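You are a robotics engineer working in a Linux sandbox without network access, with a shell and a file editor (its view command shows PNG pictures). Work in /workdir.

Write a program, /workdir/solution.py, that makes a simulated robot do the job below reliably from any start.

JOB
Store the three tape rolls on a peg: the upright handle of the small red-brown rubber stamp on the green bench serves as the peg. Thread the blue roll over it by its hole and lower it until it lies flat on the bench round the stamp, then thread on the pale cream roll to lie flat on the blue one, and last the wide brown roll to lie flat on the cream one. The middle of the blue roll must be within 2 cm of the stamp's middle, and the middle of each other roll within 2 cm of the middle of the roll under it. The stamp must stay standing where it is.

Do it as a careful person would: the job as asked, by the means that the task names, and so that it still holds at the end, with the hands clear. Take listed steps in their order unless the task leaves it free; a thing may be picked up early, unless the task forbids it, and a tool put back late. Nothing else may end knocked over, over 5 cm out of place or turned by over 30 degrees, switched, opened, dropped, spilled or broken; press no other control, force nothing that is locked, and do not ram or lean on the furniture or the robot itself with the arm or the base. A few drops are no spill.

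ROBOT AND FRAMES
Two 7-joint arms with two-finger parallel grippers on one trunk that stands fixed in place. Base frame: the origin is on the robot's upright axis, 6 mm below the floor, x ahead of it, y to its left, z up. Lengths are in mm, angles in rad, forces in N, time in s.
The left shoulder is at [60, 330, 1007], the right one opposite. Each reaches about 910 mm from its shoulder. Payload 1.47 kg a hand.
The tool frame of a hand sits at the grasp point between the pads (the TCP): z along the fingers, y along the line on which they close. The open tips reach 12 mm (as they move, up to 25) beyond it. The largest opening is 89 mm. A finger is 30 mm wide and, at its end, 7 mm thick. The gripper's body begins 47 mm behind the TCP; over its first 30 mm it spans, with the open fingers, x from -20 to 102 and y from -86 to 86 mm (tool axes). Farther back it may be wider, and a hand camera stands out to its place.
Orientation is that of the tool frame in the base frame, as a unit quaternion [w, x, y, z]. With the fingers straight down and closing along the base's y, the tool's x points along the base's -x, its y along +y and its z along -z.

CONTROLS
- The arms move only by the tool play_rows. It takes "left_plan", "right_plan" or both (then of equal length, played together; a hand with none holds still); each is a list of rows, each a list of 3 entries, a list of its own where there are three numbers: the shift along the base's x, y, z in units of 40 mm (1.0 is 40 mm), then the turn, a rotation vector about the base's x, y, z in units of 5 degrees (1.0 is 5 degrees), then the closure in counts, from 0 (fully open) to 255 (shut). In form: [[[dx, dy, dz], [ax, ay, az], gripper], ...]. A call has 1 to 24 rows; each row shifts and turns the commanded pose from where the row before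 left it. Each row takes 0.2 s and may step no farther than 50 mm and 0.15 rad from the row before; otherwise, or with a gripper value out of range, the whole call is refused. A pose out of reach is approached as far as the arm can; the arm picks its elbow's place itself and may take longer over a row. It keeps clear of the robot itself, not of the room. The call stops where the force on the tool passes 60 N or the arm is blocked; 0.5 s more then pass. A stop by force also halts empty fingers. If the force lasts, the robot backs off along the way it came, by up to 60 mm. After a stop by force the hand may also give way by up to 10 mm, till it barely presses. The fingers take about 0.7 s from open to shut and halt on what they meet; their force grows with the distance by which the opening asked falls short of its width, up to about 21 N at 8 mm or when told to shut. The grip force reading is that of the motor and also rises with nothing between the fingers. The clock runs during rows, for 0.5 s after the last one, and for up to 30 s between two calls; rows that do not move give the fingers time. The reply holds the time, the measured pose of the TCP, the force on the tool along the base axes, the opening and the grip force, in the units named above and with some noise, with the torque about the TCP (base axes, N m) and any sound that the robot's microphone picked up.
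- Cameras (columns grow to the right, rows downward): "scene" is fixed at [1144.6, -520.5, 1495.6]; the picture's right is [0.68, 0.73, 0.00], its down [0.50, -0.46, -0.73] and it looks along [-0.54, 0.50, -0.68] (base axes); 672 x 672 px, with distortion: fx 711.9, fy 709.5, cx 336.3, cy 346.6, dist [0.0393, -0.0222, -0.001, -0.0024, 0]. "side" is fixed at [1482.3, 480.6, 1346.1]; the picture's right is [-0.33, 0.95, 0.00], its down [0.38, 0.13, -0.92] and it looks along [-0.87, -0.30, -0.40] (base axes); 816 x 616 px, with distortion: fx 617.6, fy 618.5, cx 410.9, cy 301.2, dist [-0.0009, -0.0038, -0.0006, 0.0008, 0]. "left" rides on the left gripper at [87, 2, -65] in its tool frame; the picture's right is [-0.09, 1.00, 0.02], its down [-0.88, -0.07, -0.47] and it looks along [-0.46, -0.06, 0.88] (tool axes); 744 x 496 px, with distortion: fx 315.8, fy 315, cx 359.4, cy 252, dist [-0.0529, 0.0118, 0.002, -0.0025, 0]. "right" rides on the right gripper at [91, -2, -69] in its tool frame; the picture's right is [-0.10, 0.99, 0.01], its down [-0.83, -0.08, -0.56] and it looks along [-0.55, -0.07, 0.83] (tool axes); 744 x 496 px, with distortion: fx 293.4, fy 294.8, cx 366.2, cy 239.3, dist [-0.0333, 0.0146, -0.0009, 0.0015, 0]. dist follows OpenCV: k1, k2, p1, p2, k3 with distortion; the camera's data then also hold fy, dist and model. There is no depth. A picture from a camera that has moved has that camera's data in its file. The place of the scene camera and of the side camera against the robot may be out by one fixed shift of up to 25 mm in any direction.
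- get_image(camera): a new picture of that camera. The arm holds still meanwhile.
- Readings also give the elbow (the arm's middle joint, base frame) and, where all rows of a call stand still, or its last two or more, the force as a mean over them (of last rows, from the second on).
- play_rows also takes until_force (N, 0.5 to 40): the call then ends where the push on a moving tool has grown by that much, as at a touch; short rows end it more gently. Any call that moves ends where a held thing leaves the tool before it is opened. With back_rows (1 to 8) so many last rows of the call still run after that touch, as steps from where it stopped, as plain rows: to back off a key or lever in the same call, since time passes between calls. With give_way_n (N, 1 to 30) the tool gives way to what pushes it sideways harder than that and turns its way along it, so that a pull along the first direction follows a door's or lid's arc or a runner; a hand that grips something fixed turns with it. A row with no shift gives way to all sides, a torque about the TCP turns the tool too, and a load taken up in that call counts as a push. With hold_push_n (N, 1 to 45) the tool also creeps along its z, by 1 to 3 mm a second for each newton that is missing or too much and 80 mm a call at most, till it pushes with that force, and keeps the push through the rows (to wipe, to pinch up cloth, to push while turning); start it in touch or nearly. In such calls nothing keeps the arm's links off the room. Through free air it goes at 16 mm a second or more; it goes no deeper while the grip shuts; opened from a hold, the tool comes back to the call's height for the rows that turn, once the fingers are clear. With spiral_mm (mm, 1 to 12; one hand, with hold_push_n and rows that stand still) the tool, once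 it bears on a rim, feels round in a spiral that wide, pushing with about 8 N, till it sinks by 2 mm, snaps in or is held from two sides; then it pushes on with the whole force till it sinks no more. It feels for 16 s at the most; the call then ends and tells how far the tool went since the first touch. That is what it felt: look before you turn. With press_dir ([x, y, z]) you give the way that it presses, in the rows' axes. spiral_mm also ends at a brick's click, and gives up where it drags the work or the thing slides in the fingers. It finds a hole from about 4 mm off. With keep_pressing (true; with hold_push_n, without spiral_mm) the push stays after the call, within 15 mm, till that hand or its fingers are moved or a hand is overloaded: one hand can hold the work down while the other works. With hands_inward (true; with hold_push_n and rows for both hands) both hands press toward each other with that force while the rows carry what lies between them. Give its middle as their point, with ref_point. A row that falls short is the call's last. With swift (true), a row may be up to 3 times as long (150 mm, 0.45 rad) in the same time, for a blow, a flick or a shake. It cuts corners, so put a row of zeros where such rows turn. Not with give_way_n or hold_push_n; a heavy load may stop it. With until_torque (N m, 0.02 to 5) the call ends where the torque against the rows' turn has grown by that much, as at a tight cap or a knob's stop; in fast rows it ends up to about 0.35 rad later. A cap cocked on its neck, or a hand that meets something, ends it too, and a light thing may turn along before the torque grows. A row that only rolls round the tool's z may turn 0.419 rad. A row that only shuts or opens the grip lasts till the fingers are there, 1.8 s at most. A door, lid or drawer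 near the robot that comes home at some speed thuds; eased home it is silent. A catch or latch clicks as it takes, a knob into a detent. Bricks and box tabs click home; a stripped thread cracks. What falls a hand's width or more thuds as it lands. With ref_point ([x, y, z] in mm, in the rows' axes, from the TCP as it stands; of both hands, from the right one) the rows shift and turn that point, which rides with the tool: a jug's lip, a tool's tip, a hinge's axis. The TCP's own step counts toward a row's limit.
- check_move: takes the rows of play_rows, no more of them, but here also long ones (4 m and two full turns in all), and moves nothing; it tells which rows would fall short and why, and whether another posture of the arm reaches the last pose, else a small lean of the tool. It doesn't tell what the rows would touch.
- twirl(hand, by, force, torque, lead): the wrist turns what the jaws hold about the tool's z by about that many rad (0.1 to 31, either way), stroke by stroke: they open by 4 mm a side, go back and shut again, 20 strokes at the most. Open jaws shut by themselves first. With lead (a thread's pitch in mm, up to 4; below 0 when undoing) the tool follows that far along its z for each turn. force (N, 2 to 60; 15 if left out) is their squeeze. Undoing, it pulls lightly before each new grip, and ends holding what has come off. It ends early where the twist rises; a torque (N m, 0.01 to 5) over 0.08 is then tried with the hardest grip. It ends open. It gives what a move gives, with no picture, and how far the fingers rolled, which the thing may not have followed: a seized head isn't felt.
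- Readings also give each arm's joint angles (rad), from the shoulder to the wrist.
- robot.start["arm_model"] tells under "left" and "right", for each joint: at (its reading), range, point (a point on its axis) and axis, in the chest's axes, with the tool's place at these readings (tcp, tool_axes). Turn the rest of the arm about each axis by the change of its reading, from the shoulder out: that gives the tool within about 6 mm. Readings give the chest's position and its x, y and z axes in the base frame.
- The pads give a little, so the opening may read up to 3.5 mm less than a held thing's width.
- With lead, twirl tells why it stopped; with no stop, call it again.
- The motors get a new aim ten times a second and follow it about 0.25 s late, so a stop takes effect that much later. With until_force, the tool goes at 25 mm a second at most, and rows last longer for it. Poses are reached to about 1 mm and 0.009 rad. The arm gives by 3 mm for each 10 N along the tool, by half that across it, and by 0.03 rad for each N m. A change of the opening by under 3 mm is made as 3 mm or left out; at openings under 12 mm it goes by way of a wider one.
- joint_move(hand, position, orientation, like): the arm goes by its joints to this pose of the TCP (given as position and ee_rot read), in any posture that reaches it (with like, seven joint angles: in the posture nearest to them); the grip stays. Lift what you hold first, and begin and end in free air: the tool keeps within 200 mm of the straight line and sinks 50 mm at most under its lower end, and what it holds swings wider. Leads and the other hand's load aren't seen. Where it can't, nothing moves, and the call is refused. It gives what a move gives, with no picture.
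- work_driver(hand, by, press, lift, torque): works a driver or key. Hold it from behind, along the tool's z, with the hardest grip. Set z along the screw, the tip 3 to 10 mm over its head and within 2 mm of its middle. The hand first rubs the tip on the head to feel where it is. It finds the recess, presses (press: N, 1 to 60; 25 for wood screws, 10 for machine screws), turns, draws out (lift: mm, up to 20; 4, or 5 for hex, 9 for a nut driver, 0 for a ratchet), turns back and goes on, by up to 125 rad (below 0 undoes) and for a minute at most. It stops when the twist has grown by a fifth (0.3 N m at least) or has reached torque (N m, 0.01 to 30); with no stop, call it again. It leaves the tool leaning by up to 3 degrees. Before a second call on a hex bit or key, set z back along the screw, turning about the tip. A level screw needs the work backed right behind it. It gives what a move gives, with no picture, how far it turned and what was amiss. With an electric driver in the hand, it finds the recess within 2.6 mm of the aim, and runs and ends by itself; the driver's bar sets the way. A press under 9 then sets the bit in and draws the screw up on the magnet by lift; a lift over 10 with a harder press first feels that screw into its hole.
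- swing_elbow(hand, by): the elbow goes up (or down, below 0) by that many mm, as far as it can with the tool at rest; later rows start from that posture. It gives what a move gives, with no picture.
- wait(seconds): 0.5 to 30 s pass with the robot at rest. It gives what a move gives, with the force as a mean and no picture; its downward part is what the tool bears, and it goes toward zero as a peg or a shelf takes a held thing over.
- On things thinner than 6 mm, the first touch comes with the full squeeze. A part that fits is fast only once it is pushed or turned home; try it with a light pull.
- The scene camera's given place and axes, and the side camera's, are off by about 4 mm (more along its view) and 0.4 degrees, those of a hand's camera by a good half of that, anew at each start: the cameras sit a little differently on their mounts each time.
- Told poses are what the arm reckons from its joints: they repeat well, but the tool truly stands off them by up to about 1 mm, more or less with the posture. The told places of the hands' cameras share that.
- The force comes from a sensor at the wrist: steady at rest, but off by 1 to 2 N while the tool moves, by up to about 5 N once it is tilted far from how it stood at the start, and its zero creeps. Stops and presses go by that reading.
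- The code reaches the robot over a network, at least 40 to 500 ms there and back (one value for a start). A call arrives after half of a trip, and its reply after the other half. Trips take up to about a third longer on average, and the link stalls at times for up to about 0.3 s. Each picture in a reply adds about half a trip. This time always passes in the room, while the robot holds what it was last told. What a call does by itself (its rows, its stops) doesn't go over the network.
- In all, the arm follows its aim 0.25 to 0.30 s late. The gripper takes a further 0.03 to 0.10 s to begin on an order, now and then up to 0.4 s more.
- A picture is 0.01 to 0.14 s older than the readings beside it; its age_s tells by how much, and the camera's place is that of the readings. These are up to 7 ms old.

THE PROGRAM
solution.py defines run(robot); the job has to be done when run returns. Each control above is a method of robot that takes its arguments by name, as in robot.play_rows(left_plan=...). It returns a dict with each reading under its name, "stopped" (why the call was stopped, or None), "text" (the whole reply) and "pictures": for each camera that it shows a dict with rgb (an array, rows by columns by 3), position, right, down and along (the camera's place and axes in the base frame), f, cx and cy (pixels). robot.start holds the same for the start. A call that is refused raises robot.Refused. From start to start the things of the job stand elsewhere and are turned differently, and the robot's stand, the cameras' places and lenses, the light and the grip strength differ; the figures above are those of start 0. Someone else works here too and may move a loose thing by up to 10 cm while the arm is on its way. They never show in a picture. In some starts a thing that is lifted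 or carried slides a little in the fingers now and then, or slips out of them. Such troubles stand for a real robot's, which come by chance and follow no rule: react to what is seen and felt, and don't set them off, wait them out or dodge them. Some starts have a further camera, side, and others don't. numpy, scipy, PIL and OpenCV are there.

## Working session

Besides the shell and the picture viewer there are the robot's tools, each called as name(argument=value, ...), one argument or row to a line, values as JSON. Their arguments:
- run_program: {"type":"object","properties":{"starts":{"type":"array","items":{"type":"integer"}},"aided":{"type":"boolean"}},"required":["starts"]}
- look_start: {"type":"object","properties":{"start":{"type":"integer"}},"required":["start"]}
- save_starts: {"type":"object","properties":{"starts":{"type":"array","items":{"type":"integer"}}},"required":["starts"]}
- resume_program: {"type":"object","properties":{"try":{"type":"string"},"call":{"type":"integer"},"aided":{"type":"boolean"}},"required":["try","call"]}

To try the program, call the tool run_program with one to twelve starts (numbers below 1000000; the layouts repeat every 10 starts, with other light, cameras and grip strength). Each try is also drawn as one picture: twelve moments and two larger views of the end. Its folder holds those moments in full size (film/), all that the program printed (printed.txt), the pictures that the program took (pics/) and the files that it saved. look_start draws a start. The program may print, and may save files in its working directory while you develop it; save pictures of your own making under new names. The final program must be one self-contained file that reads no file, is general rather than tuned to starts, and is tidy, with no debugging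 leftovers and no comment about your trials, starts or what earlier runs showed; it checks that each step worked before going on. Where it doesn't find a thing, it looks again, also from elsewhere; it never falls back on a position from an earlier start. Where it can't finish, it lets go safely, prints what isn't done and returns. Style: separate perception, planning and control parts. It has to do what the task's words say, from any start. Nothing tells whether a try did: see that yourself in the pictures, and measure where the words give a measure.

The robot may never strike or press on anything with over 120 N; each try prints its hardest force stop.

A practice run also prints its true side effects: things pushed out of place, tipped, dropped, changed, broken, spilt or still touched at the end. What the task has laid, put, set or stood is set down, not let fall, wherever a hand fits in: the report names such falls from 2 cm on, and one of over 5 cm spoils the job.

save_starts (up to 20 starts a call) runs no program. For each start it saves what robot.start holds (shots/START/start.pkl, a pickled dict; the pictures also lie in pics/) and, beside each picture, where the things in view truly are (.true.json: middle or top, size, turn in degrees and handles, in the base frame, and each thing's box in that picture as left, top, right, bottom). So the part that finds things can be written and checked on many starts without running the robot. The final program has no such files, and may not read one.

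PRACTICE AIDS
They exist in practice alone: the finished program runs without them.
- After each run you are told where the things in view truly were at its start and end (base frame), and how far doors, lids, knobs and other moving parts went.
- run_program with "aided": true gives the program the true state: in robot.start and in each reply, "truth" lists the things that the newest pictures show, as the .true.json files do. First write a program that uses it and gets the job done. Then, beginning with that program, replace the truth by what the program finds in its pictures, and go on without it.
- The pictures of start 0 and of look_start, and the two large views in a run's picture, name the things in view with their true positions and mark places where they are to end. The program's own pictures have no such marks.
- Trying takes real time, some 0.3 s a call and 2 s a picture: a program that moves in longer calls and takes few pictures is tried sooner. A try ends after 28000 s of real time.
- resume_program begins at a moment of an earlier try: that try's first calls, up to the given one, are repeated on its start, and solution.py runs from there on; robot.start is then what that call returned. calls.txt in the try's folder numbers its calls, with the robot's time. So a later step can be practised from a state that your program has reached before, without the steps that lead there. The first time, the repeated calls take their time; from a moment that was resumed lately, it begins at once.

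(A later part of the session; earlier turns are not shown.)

```bash
cd /workdir && ls && cat build.sh && wc -l src/*.py && cat src/0_model.py && cat src/1_perception.py
```

```text
__pycache__
build.sh
exp1.py
geo.py
kin.py
mont.py
off.py
pics
runs
shots
solution.py
src
src_v1
start0
t1.py
t2.py
t3.py
t4.py
t5.py
t6.py
t7.py
v
cd /workdir; cat src/[0-4]*.py "$@" > solution.py; python3 -m py_compile solution.py
  211 src/0_model.py
  481 src/1_perception.py
  293 src/2_planning.py
  121 src/3_control.py
  461 src/4_job.py
   63 src/aided_job.py
   20 src/collect.py
   45 src/debug.py
   21 src/grip_test.py
    4 src/quiet.py
 1720 total
"""Thread three tape rolls over the handle of a rubber stamp.

Each roll is pinched by its wall, one finger in its hole. The hand leans along the
wall, which keeps its knuckles off the stamp's knob and lets its camera look down
through the hole. Lengths are in mm, angles in rad, places in the base frame.
"""
from contextlib import suppress
from copy import copy
from dataclasses import dataclass, field, replace
from functools import lru_cache
from itertools import product

import cv2
import numpy as np
from scipy import fft, ndimage
from scipy.optimize import least_squares
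from scipy.spatial.transform import Rotation

# ======================================================================================
# Shapes
# ======================================================================================

UP = np.array([0.0, 0.0, 1.0])
HANDS = {"left": 1, "right": -1}

# Nominal sizes. They seed the fits; the sizes that count are measured.
ORDER = ("blue", "cream", "brown")
HOLE_RADIUS = 37.5
ROLL_RADIUS = {"blue": 56.0, "cream": 50.0, "brown": 51.7}
ROLL_HEIGHT = {"blue": 25.0, "cream": 24.0, "brown": 48.0}
BLOCK_HALF = np.array([31.0, 15.0])
BLOCK_LEVELS = (3.5, 18.5)
HANDLE_LEVELS = np.array([19.0, 27.0, 36.0, 44.0, 54.0, 63.0, 70.0, 78.0])
HANDLE_RADII = np.array([11.0, 7.5, 7.0, 8.5, 13.5, 16.0, 15.0, 8.0])

# The gripper, in its tool frame. A finger's sections: (z, thickness behind the pad).
FULL_OPENING = 89.0
FINGER_HALF_WIDTH = 15.0
FINGER_SECTIONS = ((24.0, 7.0), (12.0, 8.0), (8.0, 13.0), (-14.0, 14.0), (-36.0, 34.0),
                   (-50.0, 40.0))
FINGER_CORNER = np.array([-FINGER_HALF_WIDTH, 0.0, FINGER_SECTIONS[0][0]])


class Setback(Exception):
    """A step did not go as planned."""


def best_of(scored):
    """The thing with the highest score among (score, thing), or None."""
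    return max(scored, key=lambda pair: pair[0], default=(0, None))[1]


def unit(vector):
    return vector / np.linalg.norm(vector, axis=-1, keepdims=True)


def level_direction(angle):
    return np.stack([np.cos(angle), np.sin(angle), np.zeros_like(angle)], axis=-1)


def level_distance(a, b):
    return np.linalg.norm((a - b)[..., :2], axis=-1)


def spokes(count):
    return level_direction(np.linspace(0, 2 * np.pi, count, endpoint=False))


def turn_between(a, b):
    """The smallest rotation that takes direction a to direction b."""
    return Rotation.from_quat([*np.cross(a, b), 1 + a @ b]).as_matrix()


def column_distance(beside, above):
    """Signed distance to an upright column, from the distances to its side and top."""
    outside = np.hypot(np.maximum(beside, 0), np.maximum(above, 0))
    return outside + np.minimum(np.maximum(beside, above), 0)


@dataclass(frozen=True)
class Pose:
    position: np.ndarray
    axes: np.ndarray

    def place(self, points):
        return self.position + points @ self.axes.T

    def inverse(self):
        return Pose(-self.position @ self.axes, self.axes.T)

    def shifted(self, shift):
        return Pose(self.position + shift, self.axes)

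    def turned(self, turn, pivot):
        return Pose(pivot + turn @ (self.position - pivot), turn @ self.axes)

    def step_to(self, other):
        """The shift and the rotation vector that lead to the other pose."""
        turn = Rotation.from_matrix(other.axes @ self.axes.T).as_rotvec()
        return other.position - self.position, turn

    def towards(self, other, share):
        shift, turn = self.step_to(other)
        return Pose(self.position + share * shift,
                    Rotation.from_rotvec(share * turn).as_matrix() @ self.axes)


@dataclass(frozen=True)
class Roll:
    name: str
    top: np.ndarray  # middle of the upper face
    inner: float
    outer: float
    axis: np.ndarray = field(default_factory=UP.copy)

    @property
    def height(self):
        return ROLL_HEIGHT[self.name] * self.outer / ROLL_RADIUS[self.name]

    @property
    def foot(self):
        return self.top - self.height * self.axis

    @property
    def middle(self):
        return (self.top + self.foot) / 2

    @property
    def tilt(self):
        return np.arccos(min(self.axis[2], 1.0))

    @property
    def lowest(self):
        return min(self.top[2], self.foot[2]) - self.outer * np.sin(self.tilt)

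    @property
    def flipped(self):
        return replace(self, top=self.foot, axis=-self.axis)

    def radials(self, count):
        return spokes(count) @ turn_between(UP, self.axis).T

    def moved(self, pose):
        return replace(self, top=pose.place(self.top), axis=pose.axes @ self.axis)

    def lying_on(self, point):
        return replace(self, top=point + self.height * UP, axis=UP)

    def convex_parts(self, margin=0.0):
        rim = (self.outer + margin) * self.radials(32)
        return [np.vstack([self.top + rim, self.foot + rim])]

    def distance(self, points):
        along = (points - self.middle) @ self.axis
        across = np.linalg.norm(np.cross(points - self.top, self.axis), axis=-1)
        return column_distance(np.maximum(across - self.outer, self.inner - across),
                               abs(along) - self.height / 2)


@dataclass(frozen=True)
class Stamp:
    foot: np.ndarray  # middle of the underside
    yaw: float  # direction of the block's long side
    scale: float = 1.0

    @property
    def top(self):
        return self.foot + self.scale * HANDLE_LEVELS[-1] * UP

    @property
    def pose(self):
        return Pose(self.foot, Rotation.from_rotvec(self.yaw * UP).as_matrix())

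    def convex_parts(self, margin=0.0):
        long, short = BLOCK_HALF + margin
        block = np.array(list(product((-long, long), (-short, short), BLOCK_LEVELS)))
        rings = [(radius + margin) * spokes(32) + level * UP
                 for level, radius in zip(HANDLE_LEVELS, HANDLE_RADII)]
        parts = [block] + [np.vstack(pair) for pair in zip(rings, rings[1:])]
        return [self.pose.place(self.scale * part) for part in parts]

    def distance(self, points):
        local = self.pose.inverse().place(points) / self.scale
        x, y, z = np.moveaxis(local, -1, 0)
        beside = column_distance(abs(x) - BLOCK_HALF[0], abs(y) - BLOCK_HALF[1])
        block = column_distance(beside, z - BLOCK_LEVELS[1])
        handle = column_distance(np.hypot(x, y) - HANDLE_RADII.max(), z - HANDLE_LEVELS[-1])
        return self.scale * np.minimum(block, handle)


def finger_parts(opening, margin=0.0):
    """Corner points of the convex pieces of both fingers, in the tool frame."""
    parts = []
    for side in (-1, 1):
        sections = [[(edge * (FINGER_HALF_WIDTH + margin), side * (opening / 2 + y), z + margin)
                     for edge in (-1, 0, 1) for y in (-margin, thickness + margin)]
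                    for z, thickness in FINGER_SECTIONS]
        parts += [np.array(a + b) for a, b in zip(sections, sections[1:])]
    return parts


@lru_cache
def hand_points(opening):
    """Points over the fingers, body, camera and wrist, in the tool frame."""
    half = opening / 2 + 42
    body = list(product((-20, 20), np.linspace(-half, half, 7), (-47, -77)))
    camera = list(product((70, 110), (-25, 25), (-47, -95)))
    wrist = [spokes(12) * (42, 55, 0) + z * UP for z in range(-80, -261, -45)]
    return np.vstack([*finger_parts(opening), body, camera, *wrist])


# ======================================================================================
# Perception
# ======================================================================================

WORK_MIDDLE = np.array([710.0, 20.0, 0.0])  # the stretch before the robot that is searched
WORK_HALF = np.array([330.0, 640.0])
NEARBY_HALF = np.array([200.0, 200.0])
MAP_CELL = 5.0
FLAT = np.radians(5)  # a roll that tilts less lies flat
STEEP = np.radians(24)
RIM_SHARE, CLOSE_RIM_SHARE = 0.6, 0.45  # these shares of a roll's rims must fit
OUTLINE_LENGTH = 90.0  # this much of the stamp's outline must fit


def plane_grid(middle, half, cell, normal=UP):
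    x, y = np.meshgrid(*(np.arange(-reach, reach, cell) for reach in half), indexing="ij")
    return Pose(middle, turn_between(UP, normal)).place(np.stack([x, y, 0 * x], axis=-1))


def white_balance(picture):
    """Channel gains that make the bright, pale parts of a picture grey."""
    rgb = cv2.blur(picture["rgb"].astype(np.float32), (5, 5)).reshape(-1, 3)
    pale = rgb[(rgb.max(axis=1) < 245) & (rgb.max(axis=1) < 1.3 * rgb.min(axis=1))]
    if len(pale) < 500:
        return np.ones(3, np.float32)
    bright = pale[pale.sum(axis=1) >= np.percentile(pale.sum(axis=1), 90)]
    return 1 / np.median(bright / bright.mean(axis=1, keepdims=True), axis=0)


def redness(rgb):
    return np.log((rgb[..., 0] + 4) / (rgb[..., 1] + 4))


def blueness(rgb):
    return np.log((rgb[..., 2] + 4) / (rgb[..., :2].max(axis=-1) + 4))


def is_red(rgb):
    return redness(rgb) > 0.3


def is_green(rgb):
    return (redness(rgb) < -0.1) & (blueness(rgb) < 0.02)


class View:
    """A picture with its camera's model and a mask of the pixels that may be used."""

    def __init__(self, picture, gains):
        self.rgb = cv2.GaussianBlur(picture["rgb"].astype(np.float32), (0, 0), 0.7) * gains
        self.position = np.array(picture["position"], float)
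        self.axes = np.array([picture[key] for key in ("right", "down", "along")], float)
        self.focal = np.array([picture["f"], picture.get("fy", picture["f"])], float)
        self.middle = np.array([picture["cx"], picture["cy"]], float)
        self.dist = np.array(picture.get("dist", np.zeros(5)), float)
        self.usable = np.zeros(self.rgb.shape[:2], np.uint8)
        self.usable[2:-2, 2:-2] = 1

    def _distort(self, flat):
        k1, k2, p1, p2, k3 = self.dist
        x, y = flat[..., 0], flat[..., 1]
        r2 = np.minimum(x * x + y * y, 1.2 * np.sum((self.middle / self.focal) ** 2))
        gain = 1 + r2 * (k1 + r2 * (k2 + r2 * k3))
        return np.stack([x * gain + 2 * p1 * x * y + p2 * (r2 + 2 * x * x),
                         y * gain + 2 * p2 * x * y + p1 * (r2 + 2 * y * y)], axis=-1)

    def pixels(self, points):
        local = (points - self.position) @ self.axes.T
        flat = np.clip(local[..., :2] / np.maximum(local[..., 2:], 1.0), -5, 5)
        return self._distort(flat) * self.focal + self.middle

    def rays(self, pixels):
        flat = seen = (pixels - self.middle) / self.focal
        for _ in range(8):
            flat = flat + seen - self._distort(flat)
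        return flat @ self.axes[:2] + self.axes[2]

    def pixel_size(self, point):
        return max((point - self.position) @ self.axes[2], 1.0) / self.focal[0]

    def sample(self, pixels):
        """The colours at the pixels, and which of them may be used."""
        shape = pixels.shape[:-1]
        spots = pixels.astype(np.float32).reshape(-1, shape[-1], 2)
        rgb = cv2.remap(self.rgb, spots, None, cv2.INTER_LINEAR,
                        borderMode=cv2.BORDER_REPLICATE)
        usable = cv2.remap(self.usable, spots, None, cv2.INTER_NEAREST)
        return rgb.reshape(*shape, 3), usable.reshape(shape) > 0

    def colours(self, points):
        return self.sample(self.pixels(points))

    def shows(self, thing):
        return self.colours(np.vstack(thing.convex_parts()))[1].mean() > 0.4

    def silhouette(self, parts):
        mask = np.zeros_like(self.usable)
        for part in parts:
            hull = cv2.convexHull(np.round(8 * self.pixels(part)).astype(np.int32))
            cv2.fillConvexPoly(mask, hull, 1, shift=3)
        return mask

    def without(self, parts):
        """The same view, less the pixels that the given convex parts cover."""
        view = copy(self)
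        view.usable = self.usable & (1 - self.silhouette(parts))
        return view


def strongest_rise(profiles, offsets):
    """For each profile: where it rises most, favouring its middle, and how steeply."""
    slope = np.gradient(ndimage.gaussian_filter1d(profiles, 1.0, axis=1), offsets, axis=1)
    favour = np.exp(-0.5 * (offsets / offsets[-1]) ** 2)
    best = np.argmax((slope * favour)[:, 1:-1], axis=1) + 1
    rows = np.arange(len(profiles))
    for _ in range(2):
        uphill = np.argmax([slope[rows, best + k] for k in (-1, 0, 1)], axis=0) - 1
        best = np.clip(best + uphill, 1, len(offsets) - 2)
    before, peak, after = (slope[rows, best + k] for k in (-1, 0, 1))
    fraction = 0.5 * (after - before) / np.maximum(2 * peak - before - after, 1e-6)
    where = offsets[best] + np.clip(fraction, -1, 1) * (offsets[1] - offsets[0])
    return where, np.where(peak >= np.maximum(before, after), peak, 0.0)


def softened(misses, slack):
    """Residuals whose squares add up to a loss that discounts outliers."""
    return np.sign(misses) * slack * np.sqrt(np.log1p((misses / slack) ** 2))


# ---- Bench ---------------------------------------------------------------------------

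class BenchMap:
    """Where the bench ends, and where things stand on it that are no part of the job."""

    def __init__(self, views, level, known):
        self.level = level
        self.grid = plane_grid(WORK_MIDDLE + level * UP, WORK_HALF, MAP_CELL)
        green = np.zeros(self.grid.shape[:2], bool)
        seen = green.copy()
        parts = [part for thing in known for part in thing.convex_parts(margin=8.0)]
        for view in views:
            rgb, usable = view.without(parts).colours(self.grid)
            green |= usable & is_green(cv2.blur(rgb, (2, 2)))
            seen |= usable
        green = ndimage.binary_opening(green, iterations=2)
        bench = np.zeros(green.shape, np.uint8)
        if green.any():
            hull = cv2.convexHull(cv2.findNonZero(green.astype(np.uint8)))
            cv2.fillConvexPoly(bench, hull, 1)
        self._inland = MAP_CELL * ndimage.distance_transform_edt(bench)
        clutter = ndimage.binary_opening(seen & ~green & (self._inland > 25), iterations=2)
        self._room = MAP_CELL * ndimage.distance_transform_edt(~clutter)
        self.bare = (bench > 0) & ~clutter

    def _read(self, chart, points):
        cells = (points[:, :2] - self.grid[0, 0, :2]) / MAP_CELL
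        return ndimage.map_coordinates(chart, cells.T, order=1, mode="nearest")

    def inland(self, points):
        """How far inside the bench's edge the points are."""
        return self._read(self._inland, points)

    def room(self, points):
        """How far the points are from the nearest strange thing, seen from above."""
        return self._read(self._room, points)


# ---- Rolls ---------------------------------------------------------------------------
< truncated lines 415-432 >
...ected roll that look like it."""
    cell, scales = 2.0, np.geomspace(0.78, 1.4, 16)
    grid = plane_grid(expected.top, half, cell, expected.axis)
    rgb, usable = view.colours(grid)
    shades = np.log(cv2.GaussianBlur(rgb, (0, 0), 0.6) + 15)
    slope = np.gradient(shades, axis=0) + 1j * np.gradient(shades, axis=1)
    edges = usable * (slope ** 2).sum(axis=-1) / ((abs(slope) ** 2).sum(axis=-1) + 0.004)
    spectrum = fft.fft2(edges.astype(np.complex64))
    rows, columns = (cell * count * fft.fftfreq(count) for count in edges.shape)
    offset = (rows[:, None] + 1j * columns).astype(np.complex64)
    reach, facing = abs(offset), np.exp(-2j * np.angle(offset))

    def circle_score(radius):
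        ring = np.maximum(1 - abs(reach - np.float32(radius)) / cell, 0)
        return fft.ifft2(spectrum * fft.fft2(ring * facing / ring.sum())).real

    scores = np.array([np.minimum(circle_score(scale * expected.inner),
                                  circle_score(scale * expected.outer)) for scale in scales])
    best = scores.max(axis=0)
    guesses = []
    for i, j in np.argwhere((best == ndimage.maximum_filter(best, 25)) & (best > 0.25)):
        top = view.position + (grid[i, j] - view.position) / scales[scores[:, i, j].argmax()]
        guess = replace(expected, top=top)
        if tape_colour(view, guess) == expected.name:
            guesses.append((best[i, j], guess))
    return guesses


def clear_rims(view, roll, radials):
    """For each rim: whether it is outer, whether it is lower, and where it makes an edge.

    Light comes from above, so the face stands out from a wall that looks up less.
    The lower rims are used only where they tell a tilt.
    """
    for outer, radius in enumerate((roll.inner, roll.outer)):
        normals = radials if outer else -radials
        sights = view.position - roll.foot - radius * radials
        wall_shows = np.sum(normals * sights, axis=1) > 0
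        yield outer, 0, ~wall_shows | (roll.axis[2] > normals[:, 2] + 0.3)
        if roll.tilt > 2 * FLAT:
            slants = sights / (sights @ roll.axis)[:, None] - roll.axis
            in_hole = np.linalg.norm(radius * radials + roll.height * slants, axis=1) < radius
            yield outer, 1, wall_shows if outer else in_hole


def rim_edges(view, roll, span):
    """Rays to the rims, the (outer, lower) of the rim that each meets, and the number sought."""
    pixel = view.pixel_size(roll.top)
    span = max(span, 2.5 * pixel)
    offsets = np.linspace(-span, span, 2 * int(span / (0.6 * pixel)) + 1)
    radials = roll.radials(120)
    rays, rims, sought = [], [], 0
    for outer, lower, clear in clear_rims(view, roll, radials):
        middle, radius = (roll.top, roll.foot)[lower], (roll.inner, roll.outer)[outer]
        rgb, usable = view.colours(middle + (radius + offsets[:, None]) * radials[:, None])
        shade = np.log(rgb[..., 2 if outer and roll.name == "blue" else 0] + 60)
        where, steepness = strongest_rise(-shade if outer else shade, offsets)
        usable = clear & usable.all(axis=1)
        found = usable & (steepness * pixel > 0.012)
        rays.append(middle + (radius + where[found, None]) * radials[found] - view.position)
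        rims.append(np.tile((outer, lower), (found.sum(), 1)))
        sought += usable.sum()
    return np.vstack(rays), np.vstack(rims).T, sought


def fit_roll(views, guess, tilting=False, spans=(7.0, 4.0, 2.0, 1.2)):
    """Fit the rims; gives the roll and the share of the rims that agrees.

    Several views of a level roll measure its size too.
    """
    firm = 1e3
    size_weight = 0.5 if len(views) > 1 and guess.tilt < FLAT else firm
    tilt_weight = 0.02 if tilting else firm
    weights = np.array([0.01, 0.01, 0.01, size_weight, size_weight, tilt_weight, tilt_weight])
    sideways = guess.radials(4)[:2] / guess.outer

    def changed(change):
        return replace(guess, top=guess.top + change[:3], inner=guess.inner + change[3],
                       outer=guess.outer + change[4],
                       axis=unit(guess.axis + change[5:] @ sideways))

    def misses(change, edges):
        roll, result = changed(change), []
        for view, (rays, (outer, lower), _) in zip(views, edges):
            middles = np.where(lower[:, None], roll.foot, roll.top) - view.position
            hits = rays * ((middles @ roll.axis) / (rays @ roll.axis))[:, None] - middles
            miss = np.linalg.norm(hits, axis=1) - np.where(outer, roll.outer, roll.inner)
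            result.append(miss / view.pixel_size(roll.top))
        return result

    def residuals(change, edges, slack):
        return np.append(softened(np.hstack(misses(change, edges)), slack), weights * change)

    change = np.zeros(7)
    for span in spans:
        edges = [rim_edges(view, changed(change), span) for view in views]
        if sum(len(rays) for rays, _, _ in edges) < 50:
            return guess, 0.0
        change = least_squares(residuals, change, args=(edges, 0.4 * span), x_scale="jac",
                               max_nfev=25).x
        if max(abs(change[3:5])) > 6 or np.linalg.norm(change[:3]) > 60:
            return guess, 0.0
    share = min(np.sum(abs(miss) < 1.0) / max(sought, 60)
                for miss, (_, _, sought) in zip(misses(change, edges), edges))
    return changed(change), share


def measure_roll(views, guess):
    """The roll as it lies, level unless it clearly tilts, and the share of it that fits."""
    roll, share = fit_roll(views, guess, tilting=True)
    if roll.tilt > FLAT:
        roll, share = fit_roll(views, replace(guess, top=roll.top, axis=roll.axis), tilting=True)
    flat, flat_share = fit_roll(views, replace(roll, axis=UP))
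    return (roll, share) if roll.tilt > FLAT and share > flat_share + 0.03 else (flat, flat_share)


def find_roll(view_sets, expected, half=NEARBY_HALF):
    """The best sighting of the roll, or None. The views of a set are of one camera."""
    sightings = []
    for views in view_sets:
        guesses = [guess for view in views for guess in roll_guesses(view, expected, half)]
        for score, guess in sorted(guesses, key=lambda pair: -pair[0])[:4]:
            showing = [view for view in views if view.shows(guess)]
            roll, share = measure_roll(showing, guess)
            if share > RIM_SHARE:
                sightings.append((score + share + 0.3 * len(showing), roll))
    return best_of(sightings)


def tape_likeness(rgb, name):
    """How likely each colour is to belong to the named roll or to its card core."""
    red, blue = redness(rgb), blueness(rgb)
    tan = (0.05 < red) & (red < 0.3) & (blue < -0.2)
    pale = (-0.14 < red) & (red < 0.05) & (blue < -0.03) & (rgb[..., 1] > 40)
    own = {"blue": blue > 0.15, "cream": pale, "brown": tan}[name]
    return np.select([own, tan, is_green(rgb)], [1.0, 0.7, 0.0], 0.35)


def find_fallen_roll(views, known, bench):
    """The roll in any attitude, roughly: where the rays to its colour meet in a ring."""
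    grid = np.array([bench.grid + height * UP for height in np.arange(-20, 140, MAP_CELL)])
    votes = voters = 0
    for view in views:
        rgb, usable = view.colours(grid)
        votes, voters = votes + usable * tape_likeness(rgb, known.name), voters + usable
    solid = (votes / np.maximum(voters, 2)) ** 3 * (0.7 + 0.3 * bench.bare)
    spectrum = fft.rfftn(solid.astype(np.float32))
    half, matches = 15, []
    offsets = grid[:2 * half, :2 * half, :2 * half] - grid[half, half, half]
    for tilt in np.linspace(0, np.pi / 2, 11):
        for spoke in spokes(1 + int(36 * np.sin(tilt))):
            axis = np.sin(tilt) * spoke + np.cos(tilt) * UP
            roll = replace(known, top=known.height / 2 * axis, axis=axis)
            distance = roll.distance(offsets).astype(np.float32)
            inside = np.clip(0.5 - distance / MAP_CELL, 0, 1)
            around = np.clip(1 - abs(distance - 8) / 6, 0, 1)
            pattern = fft.rfftn(inside / inside.sum() - around / around.sum(), solid.shape)
            scores = np.roll(fft.irfftn(spectrum * pattern, solid.shape), -half, (0, 1, 2))
            best = np.unravel_index(scores.argmax(), scores.shape)
            matches.append((scores[best], replace(roll, top=roll.top + grid[best])))
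    return best_of(match for match in matches if match[0] > 0.28)


def find_held_roll(view, expected):
    """The roll in the fingers, which may have slid down in them, or None."""
    fits = [fit_roll([view], replace(expected, top=expected.top - slide * UP), tilting=True)
            for slide in (0, 6, 12)]
    return best_of((share, roll) for roll, share in fits if share > 0.5)


# ---- Stamp ---------------------------------------------------------------------------

def stamp_guesses(view, level):
    """Red blobs that have the outline of the stamp standing at that height."""
    red = ndimage.binary_opening(is_red(view.rgb) & (view.usable > 0))
    count, labels, stats, middles = cv2.connectedComponentsWithStats(red.astype(np.uint8))
    guesses = []
    for label in range(1, count):
        ray = view.rays(middles[label])
        if stats[label, cv2.CC_STAT_AREA] < 80 or ray[2] > -0.1:
            continue
        middle = view.position + ray * (level + 32 - view.position[2]) / ray[2]
        if np.any(abs(middle - WORK_MIDDLE)[:2] > WORK_HALF):
            continue
        blob, matches = labels == label, []
        for yaw in np.arange(0, np.pi, np.pi / 12):
            guess = Stamp(middle - 32 * UP, yaw)
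            drawn = np.argwhere(view.silhouette(guess.convex_parts()) & view.usable)
            if not len(drawn):
                continue
            ray = view.rays(drawn.mean(axis=0)[::-1])
            drawn_at = view.position + ray * (middle[2] - view.position[2]) / ray[2]
            guess = replace(guess, foot=guess.foot + middle - drawn_at)
            mask = (view.silhouette(guess.convex_parts()) & view.usable) > 0
            matches.append(((mask & blob).sum() / (mask | blob).sum(), guess))
        guesses.append(best_of(match for match in matches if match[0] > 0.45))
    return [guess for guess in guesses if guess]


def outline_edges(view, stamp, span):
    """Rays to the edges between red and anything else near the stamp's expected outline."""
    contours, _ = cv2.findContours(view.silhouette(stamp.convex_parts()), cv2.RETR_EXTERNAL,
                                   cv2.CHAIN_APPROX_NONE)
    outline = max(contours, key=len, default=[])
    if len(outline) < 30:
        return np.empty((0, 3))
    outline = ndimage.gaussian_filter1d(outline[:, 0].astype(float), 1.5, axis=0, mode="wrap")
    tangents = unit(np.roll(outline, -1, axis=0) - np.roll(outline, 1, axis=0) + 1e-9)
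    normals = tangents[:, ::-1] * (-1, 1)
    span = max(span / view.pixel_size(stamp.top), 3.0)
    offsets = np.linspace(-span, span, 2 * int(span / 0.6) + 1)
    rgb, usable = view.sample(outline[:, None] + offsets[:, None] * normals[:, None])
    where, steepness = strongest_rise(-np.clip(redness(rgb), -0.1, 0.6), offsets)
    edge = outline + where[:, None] * normals
    inside, outside = (view.sample(edge + step * normals)[0] for step in (-2.5, 3.0))
    found = usable.all(axis=1) & (steepness > 0.03) & is_red(inside) & ~is_red(outside)
    return view.rays(edge[found])


def outline_misses(view, rays, stamp):
    """By how many pixels each ray passes outside the stamp."""
    origin = stamp.pose.inverse().place(view.position) / stamp.scale
    rays = rays @ stamp.pose.axes

    def crossings(levels):
        steps = (levels - origin[2]) / rays[:, 2:]
        return origin[0] + steps * rays[:, :1], origin[1] + steps * rays[:, 1:2]

    x, y = crossings(np.linspace(*BLOCK_LEVELS, 16))
    block = np.maximum(abs(x) - BLOCK_HALF[0], abs(y) - BLOCK_HALF[1])
    levels = np.arange(HANDLE_LEVELS[0], HANDLE_LEVELS[-1] + 0.5)
    handle = np.hypot(*crossings(levels)) - np.interp(levels, HANDLE_LEVELS, HANDLE_RADII)
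    nearest = np.minimum(block.min(axis=1), handle.min(axis=1))
    return nearest * stamp.scale / view.pixel_size((stamp.foot + stamp.top) / 2)


def fit_stamp(views, guess, spans=(6.0, 3.0, 1.5, 1.5)):
    """Fit the stamp's outline; gives the stamp and the length of outline that agrees, per view.

    A single view keeps the guess's size and height, several views measure them.
    """
    weights = np.array([0.01, 0.01, 0.1, 0.1, 0.5] if len(views) > 1 else
                       [0.01, 0.01, 1e3, 0.1, 1e3])

    def changed(change):
        return Stamp(guess.foot + change[:3], guess.yaw + change[3] / BLOCK_HALF[0],
                     guess.scale + change[4] / BLOCK_HALF[0])

    def misses(change, edges):
        return [outline_misses(view, rays, changed(change)) for view, rays in zip(views, edges)]

    def residuals(change, edges, slack):
        return np.append(softened(np.hstack(misses(change, edges)), slack), weights * change)

    change = np.zeros(5)
    for span in spans:
        edges = [outline_edges(view, changed(change), span) for view in views]
        if sum(map(len, edges)) < 20:
            return guess, 0.0
        change = least_squares(residuals, change, args=(edges, 0.5 * span), x_scale="jac",
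                               max_nfev=25).x
    length = min(np.sum(abs(miss) < 1.2) * view.pixel_size(guess.top)
                 for miss, view in zip(misses(change, edges), views))
    return changed(change), length if 0.85 < changed(change).scale < 1.15 else 0.0


def find_stamp(view_sets, level):
    """The best sighting of the stamp standing free near that height, or None."""
    sightings = []
    for views in view_sets:
        for guess in [guess for view in views for guess in stamp_guesses(view, level)]:
            showing = [view for view in views if view.shows(guess)]
            stamp, length = fit_stamp(showing, guess)
            if length > OUTLINE_LENGTH:
                sightings.append((length * len(showing), stamp))
    return best_of(sightings)


def find_knob(view, stamp):
    """The middle of the knob's flat top, which shows from above as a pale disc, or None."""
    grid = plane_grid(stamp.top, (40, 40), 0.5)
    rim = stamp.scale * HANDLE_RADII[-1] * spokes(16)[:, None, None]
    inside, outside = (view.colours(grid + share * rim)[0] for share in (0.75, 1.2))
    rises = np.log((inside[..., 1] + 4) / (outside[..., 1] + 4)) * (is_red(inside) & is_red(outside))
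    scores = ndimage.gaussian_filter(np.sort(rises, axis=0)[2:10].mean(axis=0), 1.0)
    return grid.reshape(-1, 3)[scores.argmax()] if scores.max() > 0.05 else None


def knob_in_place(view, stamp):
    """Whether the knob shows where it is expected; a finger or a roll may hide part of it."""
    cap = np.vstack([radius * spokes(24) - drop * UP
                     for radius, drop in ((4, 0), (8, 0), (11, 4), (13, 12))])
    rgb, _ = view.colours(stamp.top + stamp.scale * cap)
    return np.mean(redness(rgb) > 0.22) > 0.12 and np.mean(redness(rgb) < -0.2) < 0.08
```

```bash
cd /workdir && cat src/2_planning.py src/3_control.py
```

```text
# ======================================================================================
# Planning
# ======================================================================================

LEAN = np.radians(50)
HOVER = 28.0  # the fingertips' height over a roll before they go down
HEADROOM = 22.0  # a carried roll's height over the knob
TRAVEL_HEIGHT = 122.0  # an empty hand's height over the bench
WIDE_PLAY, NARROW_PLAY = 28.0, 7.0  # by how much the fingers open wider than the grip
TUCKED = 8.0  # the opening of an empty hand, at which its fingers hide least
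HEADINGS = np.radians(np.arange(-180, 180, 10))
REST_POSTURE = (-0.05, -0.54, -0.19, 2.59, 0.9, 0.53, -1.35)  # elbow up, behind the shoulder
LEVER = 300.0  # a turn of one rad counts as a shift of this length


def angle_between(a, b):
    return abs((a - b + np.pi) % (2 * np.pi) - np.pi)


@dataclass(frozen=True)
class Plan:
    hand: str
    side: int  # which wall is pinched, along the tool's y
    pick_heading: float
    place_heading: float
    play: float

    def likeness(self, other):
        if (self.hand, self.side) != (other.hand, other.side):
            return 0
        return (int(angle_between(self.pick_heading, other.pick_heading) < 0.3)
                + int(angle_between(self.place_heading, other.place_heading) < 0.3))


# ---- Poses of the hand ---------------------------------------------------------------

def hand_axes(heading):
    """The tool's axes with the fingers pointing down and along the heading, camera on top."""
    ahead = level_direction(heading)
    x = np.cos(LEAN) * ahead + np.sin(LEAN) * UP
    z = np.sin(LEAN) * ahead - np.cos(LEAN) * UP
    return np.column_stack([x, np.cross(z, x), z])


def grip_depth(roll):
    """How far the fingers' lowest corner goes under the roll's upper face."""
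    return min(roll.height - 7.0, 22.0)


def grip_width(roll):
    """The opening on the wall; the inner pad lies across the hole as a chord."""
    half_chord = grip_depth(roll) / np.sin(2 * LEAN) - 2.0
    return roll.outer - np.sqrt(roll.inner ** 2 - half_chord ** 2)


def grip_pose(roll, heading, side):
    axes, depth = hand_axes(heading), grip_depth(roll)
    corner = (side * (roll.outer - grip_width(roll) / 2) * axes[:, 1] - depth * UP
              - depth / np.tan(2 * LEAN) * level_direction(heading))
    pose = Pose(roll.top + corner - axes @ FINGER_CORNER, axes)
    return pose.turned(turn_between(UP, roll.axis), roll.top)


def hover_pose(roll, heading, side):
    return grip_pose(roll, heading, side).shifted((grip_depth(roll) + HOVER) * roll.axis)


def holding_pose(held, heading, foot):
    """The pose that has the held roll (given in the tool frame) level, its underside at foot."""
    axes = hand_axes(heading)
    axes = turn_between(axes @ held.axis, UP) @ axes
    return Pose(foot - axes @ held.foot, axes)


def hand_height(pose, opening, bench):
    return pose.place(hand_points(opening))[:, 2].min() - bench.level


def travel_pose(pose, bench):
    """The pose, raised until the empty hand is clear over all the things of the job."""
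    return pose.shifted(max(TRAVEL_HEIGHT - hand_height(pose, TUCKED, bench), 0) * UP)


def viewing_pose(foot, heading, back, aside):
    """A pose with the thing at foot in view ahead of the fingers."""
    axes = hand_axes(heading)
    return Pose(foot - back * level_direction(heading) + 150 * UP + aside * axes[:, 1], axes)


def peg_viewing_poses(foot, heading, side):
    return [viewing_pose(foot, heading, 108, side * aside) for aside in (70, 0)]


def roll_viewing_pose(roll, heading, side, bench):
    pose = viewing_pose(roll.foot, heading, 80, side * 20)
    return travel_pose(pose.turned(turn_between(UP, roll.axis), roll.foot), bench)


def righting_poses(stamp, knob, heading):
    """Where shut fingers begin and end a push that stands a leaning stamp as given."""
    axes, away = hand_axes(heading), unit((knob - stamp.top) * (1, 1, 0))
    end = Pose(stamp.top - 20 * UP - axes @ FINGER_CORNER, axes)
    while clearance(end, 0.0, [stamp]) < -3:
        end = end.shifted(away)
    return end.shifted(knob - stamp.top + 15 * away), end


# ---- What the arms reach -------------------------------------------------------------

class Reach:
    """One arm's kinematics, and its poses for looking over the bench."""

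    def __init__(self, start, hand):
        model = {key: np.array(value) for key, value in start["arm_model"][hand].items()}
        chest = Pose(np.array(start["chest position"]), np.transpose(start["chest axes"]))
        self.posture, self.limits = model["at"], model["range"].T
        self.points, self.axes = chest.place(model["point"]), unit(model["axis"]) @ chest.axes.T
        self.tool = Pose(chest.place(model["tcp"]), chest.axes @ model["tool_axes"].T)
        self.shoulder, self.outward = self.points[0], HANDS[hand]

    def station(self, ahead, outward, inward_degrees=25):
        """A pose a little higher than the shoulder, well over the bench."""
        return Pose(self.shoulder + (ahead, self.outward * outward, 40),
                    hand_axes(-self.outward * np.radians(inward_degrees)))

    @property
    def rest(self):
        return self.station(440, 50)

    @property
    def lookout(self):
        return self.station(440, -110)

    def lookouts_on(self, point):
        offset = point - self.shoulder
        ahead = np.clip(offset[0] - 170, 400, 560)
        outward = np.clip(self.outward * offset[1] + 100, -180, 220)
        return [self.station(ahead, outward + step, 35) for step in (-60, 60)]

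    def _tools(self, postures):
        """The tool's position, orientation and Jacobian in each of the postures."""
        turn, shift, joints = Rotation.identity(len(postures)), np.zeros(3), []
        for point, axis, angles in zip(self.points, self.axes, (postures - self.posture).T):
            pivot = turn.apply(point) + shift
            joints.append((pivot, turn.apply(axis)))
            turn = turn * Rotation.from_rotvec(np.outer(angles, axis))
            shift = pivot - turn.apply(point)
        position = turn.apply(self.tool.position) + shift
        columns = [np.hstack([np.cross(axis, position - pivot) / LEVER, axis])
                   for pivot, axis in joints]
        return position, turn * Rotation.from_matrix(self.tool.axes), np.stack(columns, axis=2)

    def costs(self, poses):
        """For each pose: low where the arm takes it at ease, infinite where it cannot."""
        goal_positions = np.array([pose.position for pose in poses])
        goal_turns = Rotation.from_matrix([pose.axes for pose in poses])
        postures = np.tile(REST_POSTURE, (len(poses), 1))
        for _ in range(60):
            positions, turns, jacobians = self._tools(postures)
            misses = np.hstack([(goal_positions - positions) / LEVER,
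                                (goal_turns * turns.inv()).as_rotvec()])
            lengths = np.linalg.norm(misses, axis=1, keepdims=True)
            left, gains, right = np.linalg.svd(jacobians, full_matrices=False)
            steps = np.einsum("ni,nij,nj,njk->nk", misses / np.maximum(10 * lengths, 1), left,
                              gains / (gains ** 2 + 0.003), right)
            postures = np.clip(postures + steps, *self.limits)
        agility = gains[:, -1]
        margin = abs(postures - self.limits[:, None]).min(axis=(0, 2))
        wrist_bend = postures[:, 5]
        costs = ((np.maximum(0.27 - agility, 0) / 0.09) ** 2 + ((wrist_bend - 0.9) / 0.6) ** 2
                 + (np.maximum(0.6 - margin, 0) / 0.25) ** 2)
        return np.where((lengths[:, 0] < 0.005) & (agility > 0.07) & (margin > 0.1), costs, np.inf)


# ---- Keeping clear -------------------------------------------------------------------

def clearance(pose, opening, things):
    points = pose.place(hand_points(opening))
    return min((thing.distance(points).min() for thing in things), default=np.inf)


def clutter_cost(poses, bench, load=()):
    """Strange things may be tall, so the hand and its load had better not be over them."""
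    points = np.vstack([hand_points(50.0), *load])
    crowding = np.array([np.maximum(1 - bench.room(pose.place(points)) / 45, 0)
                         for pose in poses])
    return 12 * np.mean(crowding.max(axis=1) ** 2) + 60 * crowding.mean(axis=1).max()


def route(start, end, bench, load=()):
    """Poses that lead from start to end, bowed towards the robot if clutter is in the way."""
    def by_way_of(bow):
        return [start.towards(end, share).shifted((-bow, 0, 0)) for share in (0.1, 0.9)]

    def cost(bow):
        first, last = by_way_of(bow)
        poses = [first.towards(last, share) for share in np.linspace(0.1, 0.9, 9)]
        return clutter_cost(poses, bench, load) + bow / 8

    bow = min((0, 40, 80, 120), key=cost)
    return (by_way_of(bow) if bow else []) + [end]


def lifting_poses(pose, held, height, others):
    """Free the held roll from what it leans on, raise it to that height and level it."""
    roll = held.moved(pose)
    rise = max(height - roll.lowest, 10 + roll.outer * np.sin(roll.tilt))
    if roll.tilt < FLAT:
        return [pose.shifted(rise * UP)]
    points = np.vstack([part for thing in others for part in thing.convex_parts()])

    def freedom(slant):
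        shifts = [share * (slant + 25 * UP) for share in (0.25, 0.5, 0.75)]
        shifts += [slant + step * UP for step in range(25, 90, 8)]
        return sum(min(roll.distance(points - shift).min(), 12,
                       clearance(pose.shifted(shift), grip_width(roll), others))
                   for shift in shifts) - 0.1 * np.linalg.norm(slant)

    slant = max([np.zeros(3), *(12 * spokes(12)), *(25 * spokes(12))], key=freedom)
    lifted = pose.shifted(slant + max(rise, 25) * UP)
    return [pose.shifted(slant + 25 * UP), lifted,
            lifted.turned(turn_between(roll.axis, UP), held.moved(lifted).foot)]


# ---- Plans ---------------------------------------------------------------------------

def pick_options(roll, side, reach, others, bench):
    """(cost, heading, play) for each way to take the roll by that wall."""
    poses = [grip_pose(roll, heading, side) for heading in HEADINGS]
    for heading, pose, cost in zip(HEADINGS, poses, reach.costs(poses)):
        if np.isinf(cost):
            continue
        cost += clutter_cost([pose, roll_viewing_pose(roll, heading, side, bench)], bench)
        for play, least, extra in ((WIDE_PLAY, 10.0, 0.0), (NARROW_PLAY, -3.0, 10.0)):
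            opening = grip_width(roll) + play
            gap = min(clearance(stop, opening, others)
                      for stop in (pose, hover_pose(roll, heading, side)))
            if roll.tilt > FLAT:
                gap = min(gap, 2 * hand_height(pose, opening, bench) - 16)
            if gap > least:
                yield cost + extra + (max(28 - gap, 0) / 7) ** 2, heading, play
                break


def place_options(goal, headings, side, reach, others, bench):
    """(cost, heading) for each of the (cost, heading) with which the roll can be laid there."""
    poses = [grip_pose(goal, heading, side) for _, heading in headings]
    for (cost, heading), pose, strain in zip(headings, poses, reach.costs(poses)):
        gap = clearance(pose, grip_width(goal) + NARROW_PLAY, others)
        if gap > 6.0 and np.isfinite(strain):
            cost += clutter_cost([pose, *peg_viewing_poses(goal.foot, heading, side)], bench)
            yield cost + strain + (max(24 - gap, 0) / 7) ** 2, heading


def any_heading():
    return [(0.0, heading) for heading in HEADINGS]


def headings_along(stamp):
    """Beside the stamp's block a finger has room only along its long sides."""
    return [((skew / 6) ** 2, stamp.yaw + np.radians(half_turn + skew))
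            for half_turn in (0, 180) for skew in (-12, -8, -4, 0, 4, 8, 12)]


def possible_plans(roll, goal, headings, reaches, around_roll, around_goal, bench):
    """(cost, plan) for the ways to bring the roll to the goal with one hand.

    A roll that is only shifted a little may be round the peg, and is not turned.
    """
    most_turn = 0.2 if level_distance(roll.middle, goal.middle) < roll.inner else 2.8
    for (hand, reach), side in product(reaches.items(), (-1, 1)):
        picks = pick_options(roll, side, reach, around_roll, bench)
        places = place_options(goal, headings, side, reach, around_goal, bench)
        for (pick_cost, pick, play), (place_cost, place) in product(picks, places):
            if angle_between(pick, place) < most_turn:
                yield (pick_cost + place_cost + 1 - np.cos(pick - place),
                       Plan(hand, side, pick, place, play))


def free_spots(roll, others, bench, cost):
    """A few places on the bench where the roll has room all round, by rising cost."""
    spots = bench.grid[::3, ::3].reshape(-1, 3)
    gaps = [bench.inland(spots) + 15, bench.room(spots)]
    gaps += [thing.distance(spots) for thing in others]
    room = np.min(gaps, axis=0) - roll.outer
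    spots, room = spots[room > 25], room[room > 25]
    chosen = []
    for spot in spots[np.argsort(cost(spots) + 2 * np.maximum(60 - room, 0))]:
        if len(chosen) < 6 and all(level_distance(spot, other) > 80 for other in chosen):
            chosen.append(spot)
    return chosen


# ======================================================================================
# Control
# ======================================================================================

ROW_SHIFT, ROW_TURN, ROWS_PER_CALL = 40.0, np.radians(5), 24
FREE_STEP, CARRY_STEP, SLOW_STEP, GUARDED_STEP, TOUCH_STEP = 35.0, 28.0, 8.0, 5.0, 2.0  # mm a row
TOUCH_FORCE = 3.0
SHUT = 255


class OutOfReach(Setback):
    """A move ended short of its pose without meeting anything."""


class Arm:
    """One arm with its gripper."""

    def __init__(self, robot, hand):
        self.robot, self.hand = robot, hand
        self.reading = robot.start
        self.closure = 0
        self.sight_error = None  # seen less true place, in the tool frame, once felt out

    @property
    def pose(self):
        w, x, y, z = self.reading[f"{self.hand}_ee_rot"]
        return Pose(np.array(self.reading[f"{self.hand}_position"], float),
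                    Rotation.from_quat([x, y, z, w]).as_matrix())

    @property
    def opening(self):
        return self.reading[f"{self.hand}_width"]

    @property
    def holds_something(self):
        return self.closure == SHUT and self.opening > 5

    def _row(self, shift=(0, 0, 0), turn=(0, 0, 0)):
        return [[float(part / ROW_SHIFT) for part in shift],
                [float(part / ROW_TURN) for part in turn], self.closure]

    def _play(self, rows, **options):
        """Play the rows; tells why they were stopped, if they were."""
        for first in range(0, len(rows), ROWS_PER_CALL):
            plan = {f"{self.hand}_plan": rows[first:first + ROWS_PER_CALL]}
            self.reading = self.robot.play_rows(**plan, **options)
            if self.reading["stopped"]:
                return self.reading["stopped"]
        return None

    def can_follow(self, poses):
        rows = [self._row(*a.step_to(b)) for a, b in zip([self.pose, *poses], poses)]
        return "fall short" not in self.robot.check_move(**{f"{self.hand}_plan": rows})["text"]

    def move(self, *poses, step=FREE_STEP):
        """Go through the poses in straight lines, easing in and out, and come to rest."""
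        rows = []
        for start, end in zip([self.pose, *poses], poses):
            shift, turn = start.step_to(end)
            length = max(np.linalg.norm(shift), LEVER * np.linalg.norm(turn)) / step
            shares = np.convolve(np.ones(int(length) + 1), np.ones(2 if length > 0.5 else 1))
            rows += [self._row(share * shift, share * turn) for share in shares / shares.sum()]
        stopped = self._play(rows + [self._row()])
        if stopped:
            raise Setback(stopped)
        shift, turn = self.pose.step_to(poses[-1])
        if np.linalg.norm(shift) > 8 or np.linalg.norm(turn) > 0.08:
            raise OutOfReach(f"the {self.hand} hand fell short of its pose")

    def rest_at(self, pose):
        """Go to the pose in the rest posture, from which later moves keep the elbow up."""
        x, y, z, w = Rotation.from_matrix(pose.axes).as_quat().tolist()
        try:
            self.reading = self.robot.joint_move(
                hand=self.hand, position=pose.position.tolist(), orientation=[w, x, y, z],
                like=list(REST_POSTURE))
        except self.robot.Refused:
            self.move(pose)
        if self.reading["stopped"]:
            raise Setback(self.reading["stopped"])

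    def feel(self, shift, step):
        """Shift slowly until something is touched; tells whether it was."""
        count = int(np.linalg.norm(shift) / step) + 1
        return bool(self._play([self._row(shift / count)] * count, until_force=TOUCH_FORCE))

    def open_to(self, opening):
        self.closure = int(np.clip(round(SHUT * (1 - opening / FULL_OPENING)), 0, SHUT))
        self.pause()

    def pause(self):
        self._play([self._row()] * 2)


class Cameras:
    """Takes colour-corrected views; a hand's own fingers are masked out of them."""

    def __init__(self, robot):
        self.robot = robot
        self.gains = {camera: white_balance(picture)
                      for camera, picture in robot.start["pictures"].items()}
        self.fixed = [camera for camera in self.gains if camera not in HANDS]

    def view(self, camera):
        picture = self.robot.get_image(camera=camera)["pictures"][camera]
        if camera not in self.gains:
            self.gains[camera] = white_balance(picture)
        return View(picture, self.gains[camera])

    def hand_view(self, arm):
        palm = np.array(list(product((-20, 30), (-60, 60), (-44, -70))))
        parts = [palm, *finger_parts(arm.opening, margin=2.5)]
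        return self.view(arm.hand).without([arm.pose.place(part) for part in parts])

    def view_from(self, arm, *poses):
        """The view at the end of the poses, or from as near there as the arm gets."""
        with suppress(OutOfReach):
            arm.move(*poses)
        return self.hand_view(arm)
```

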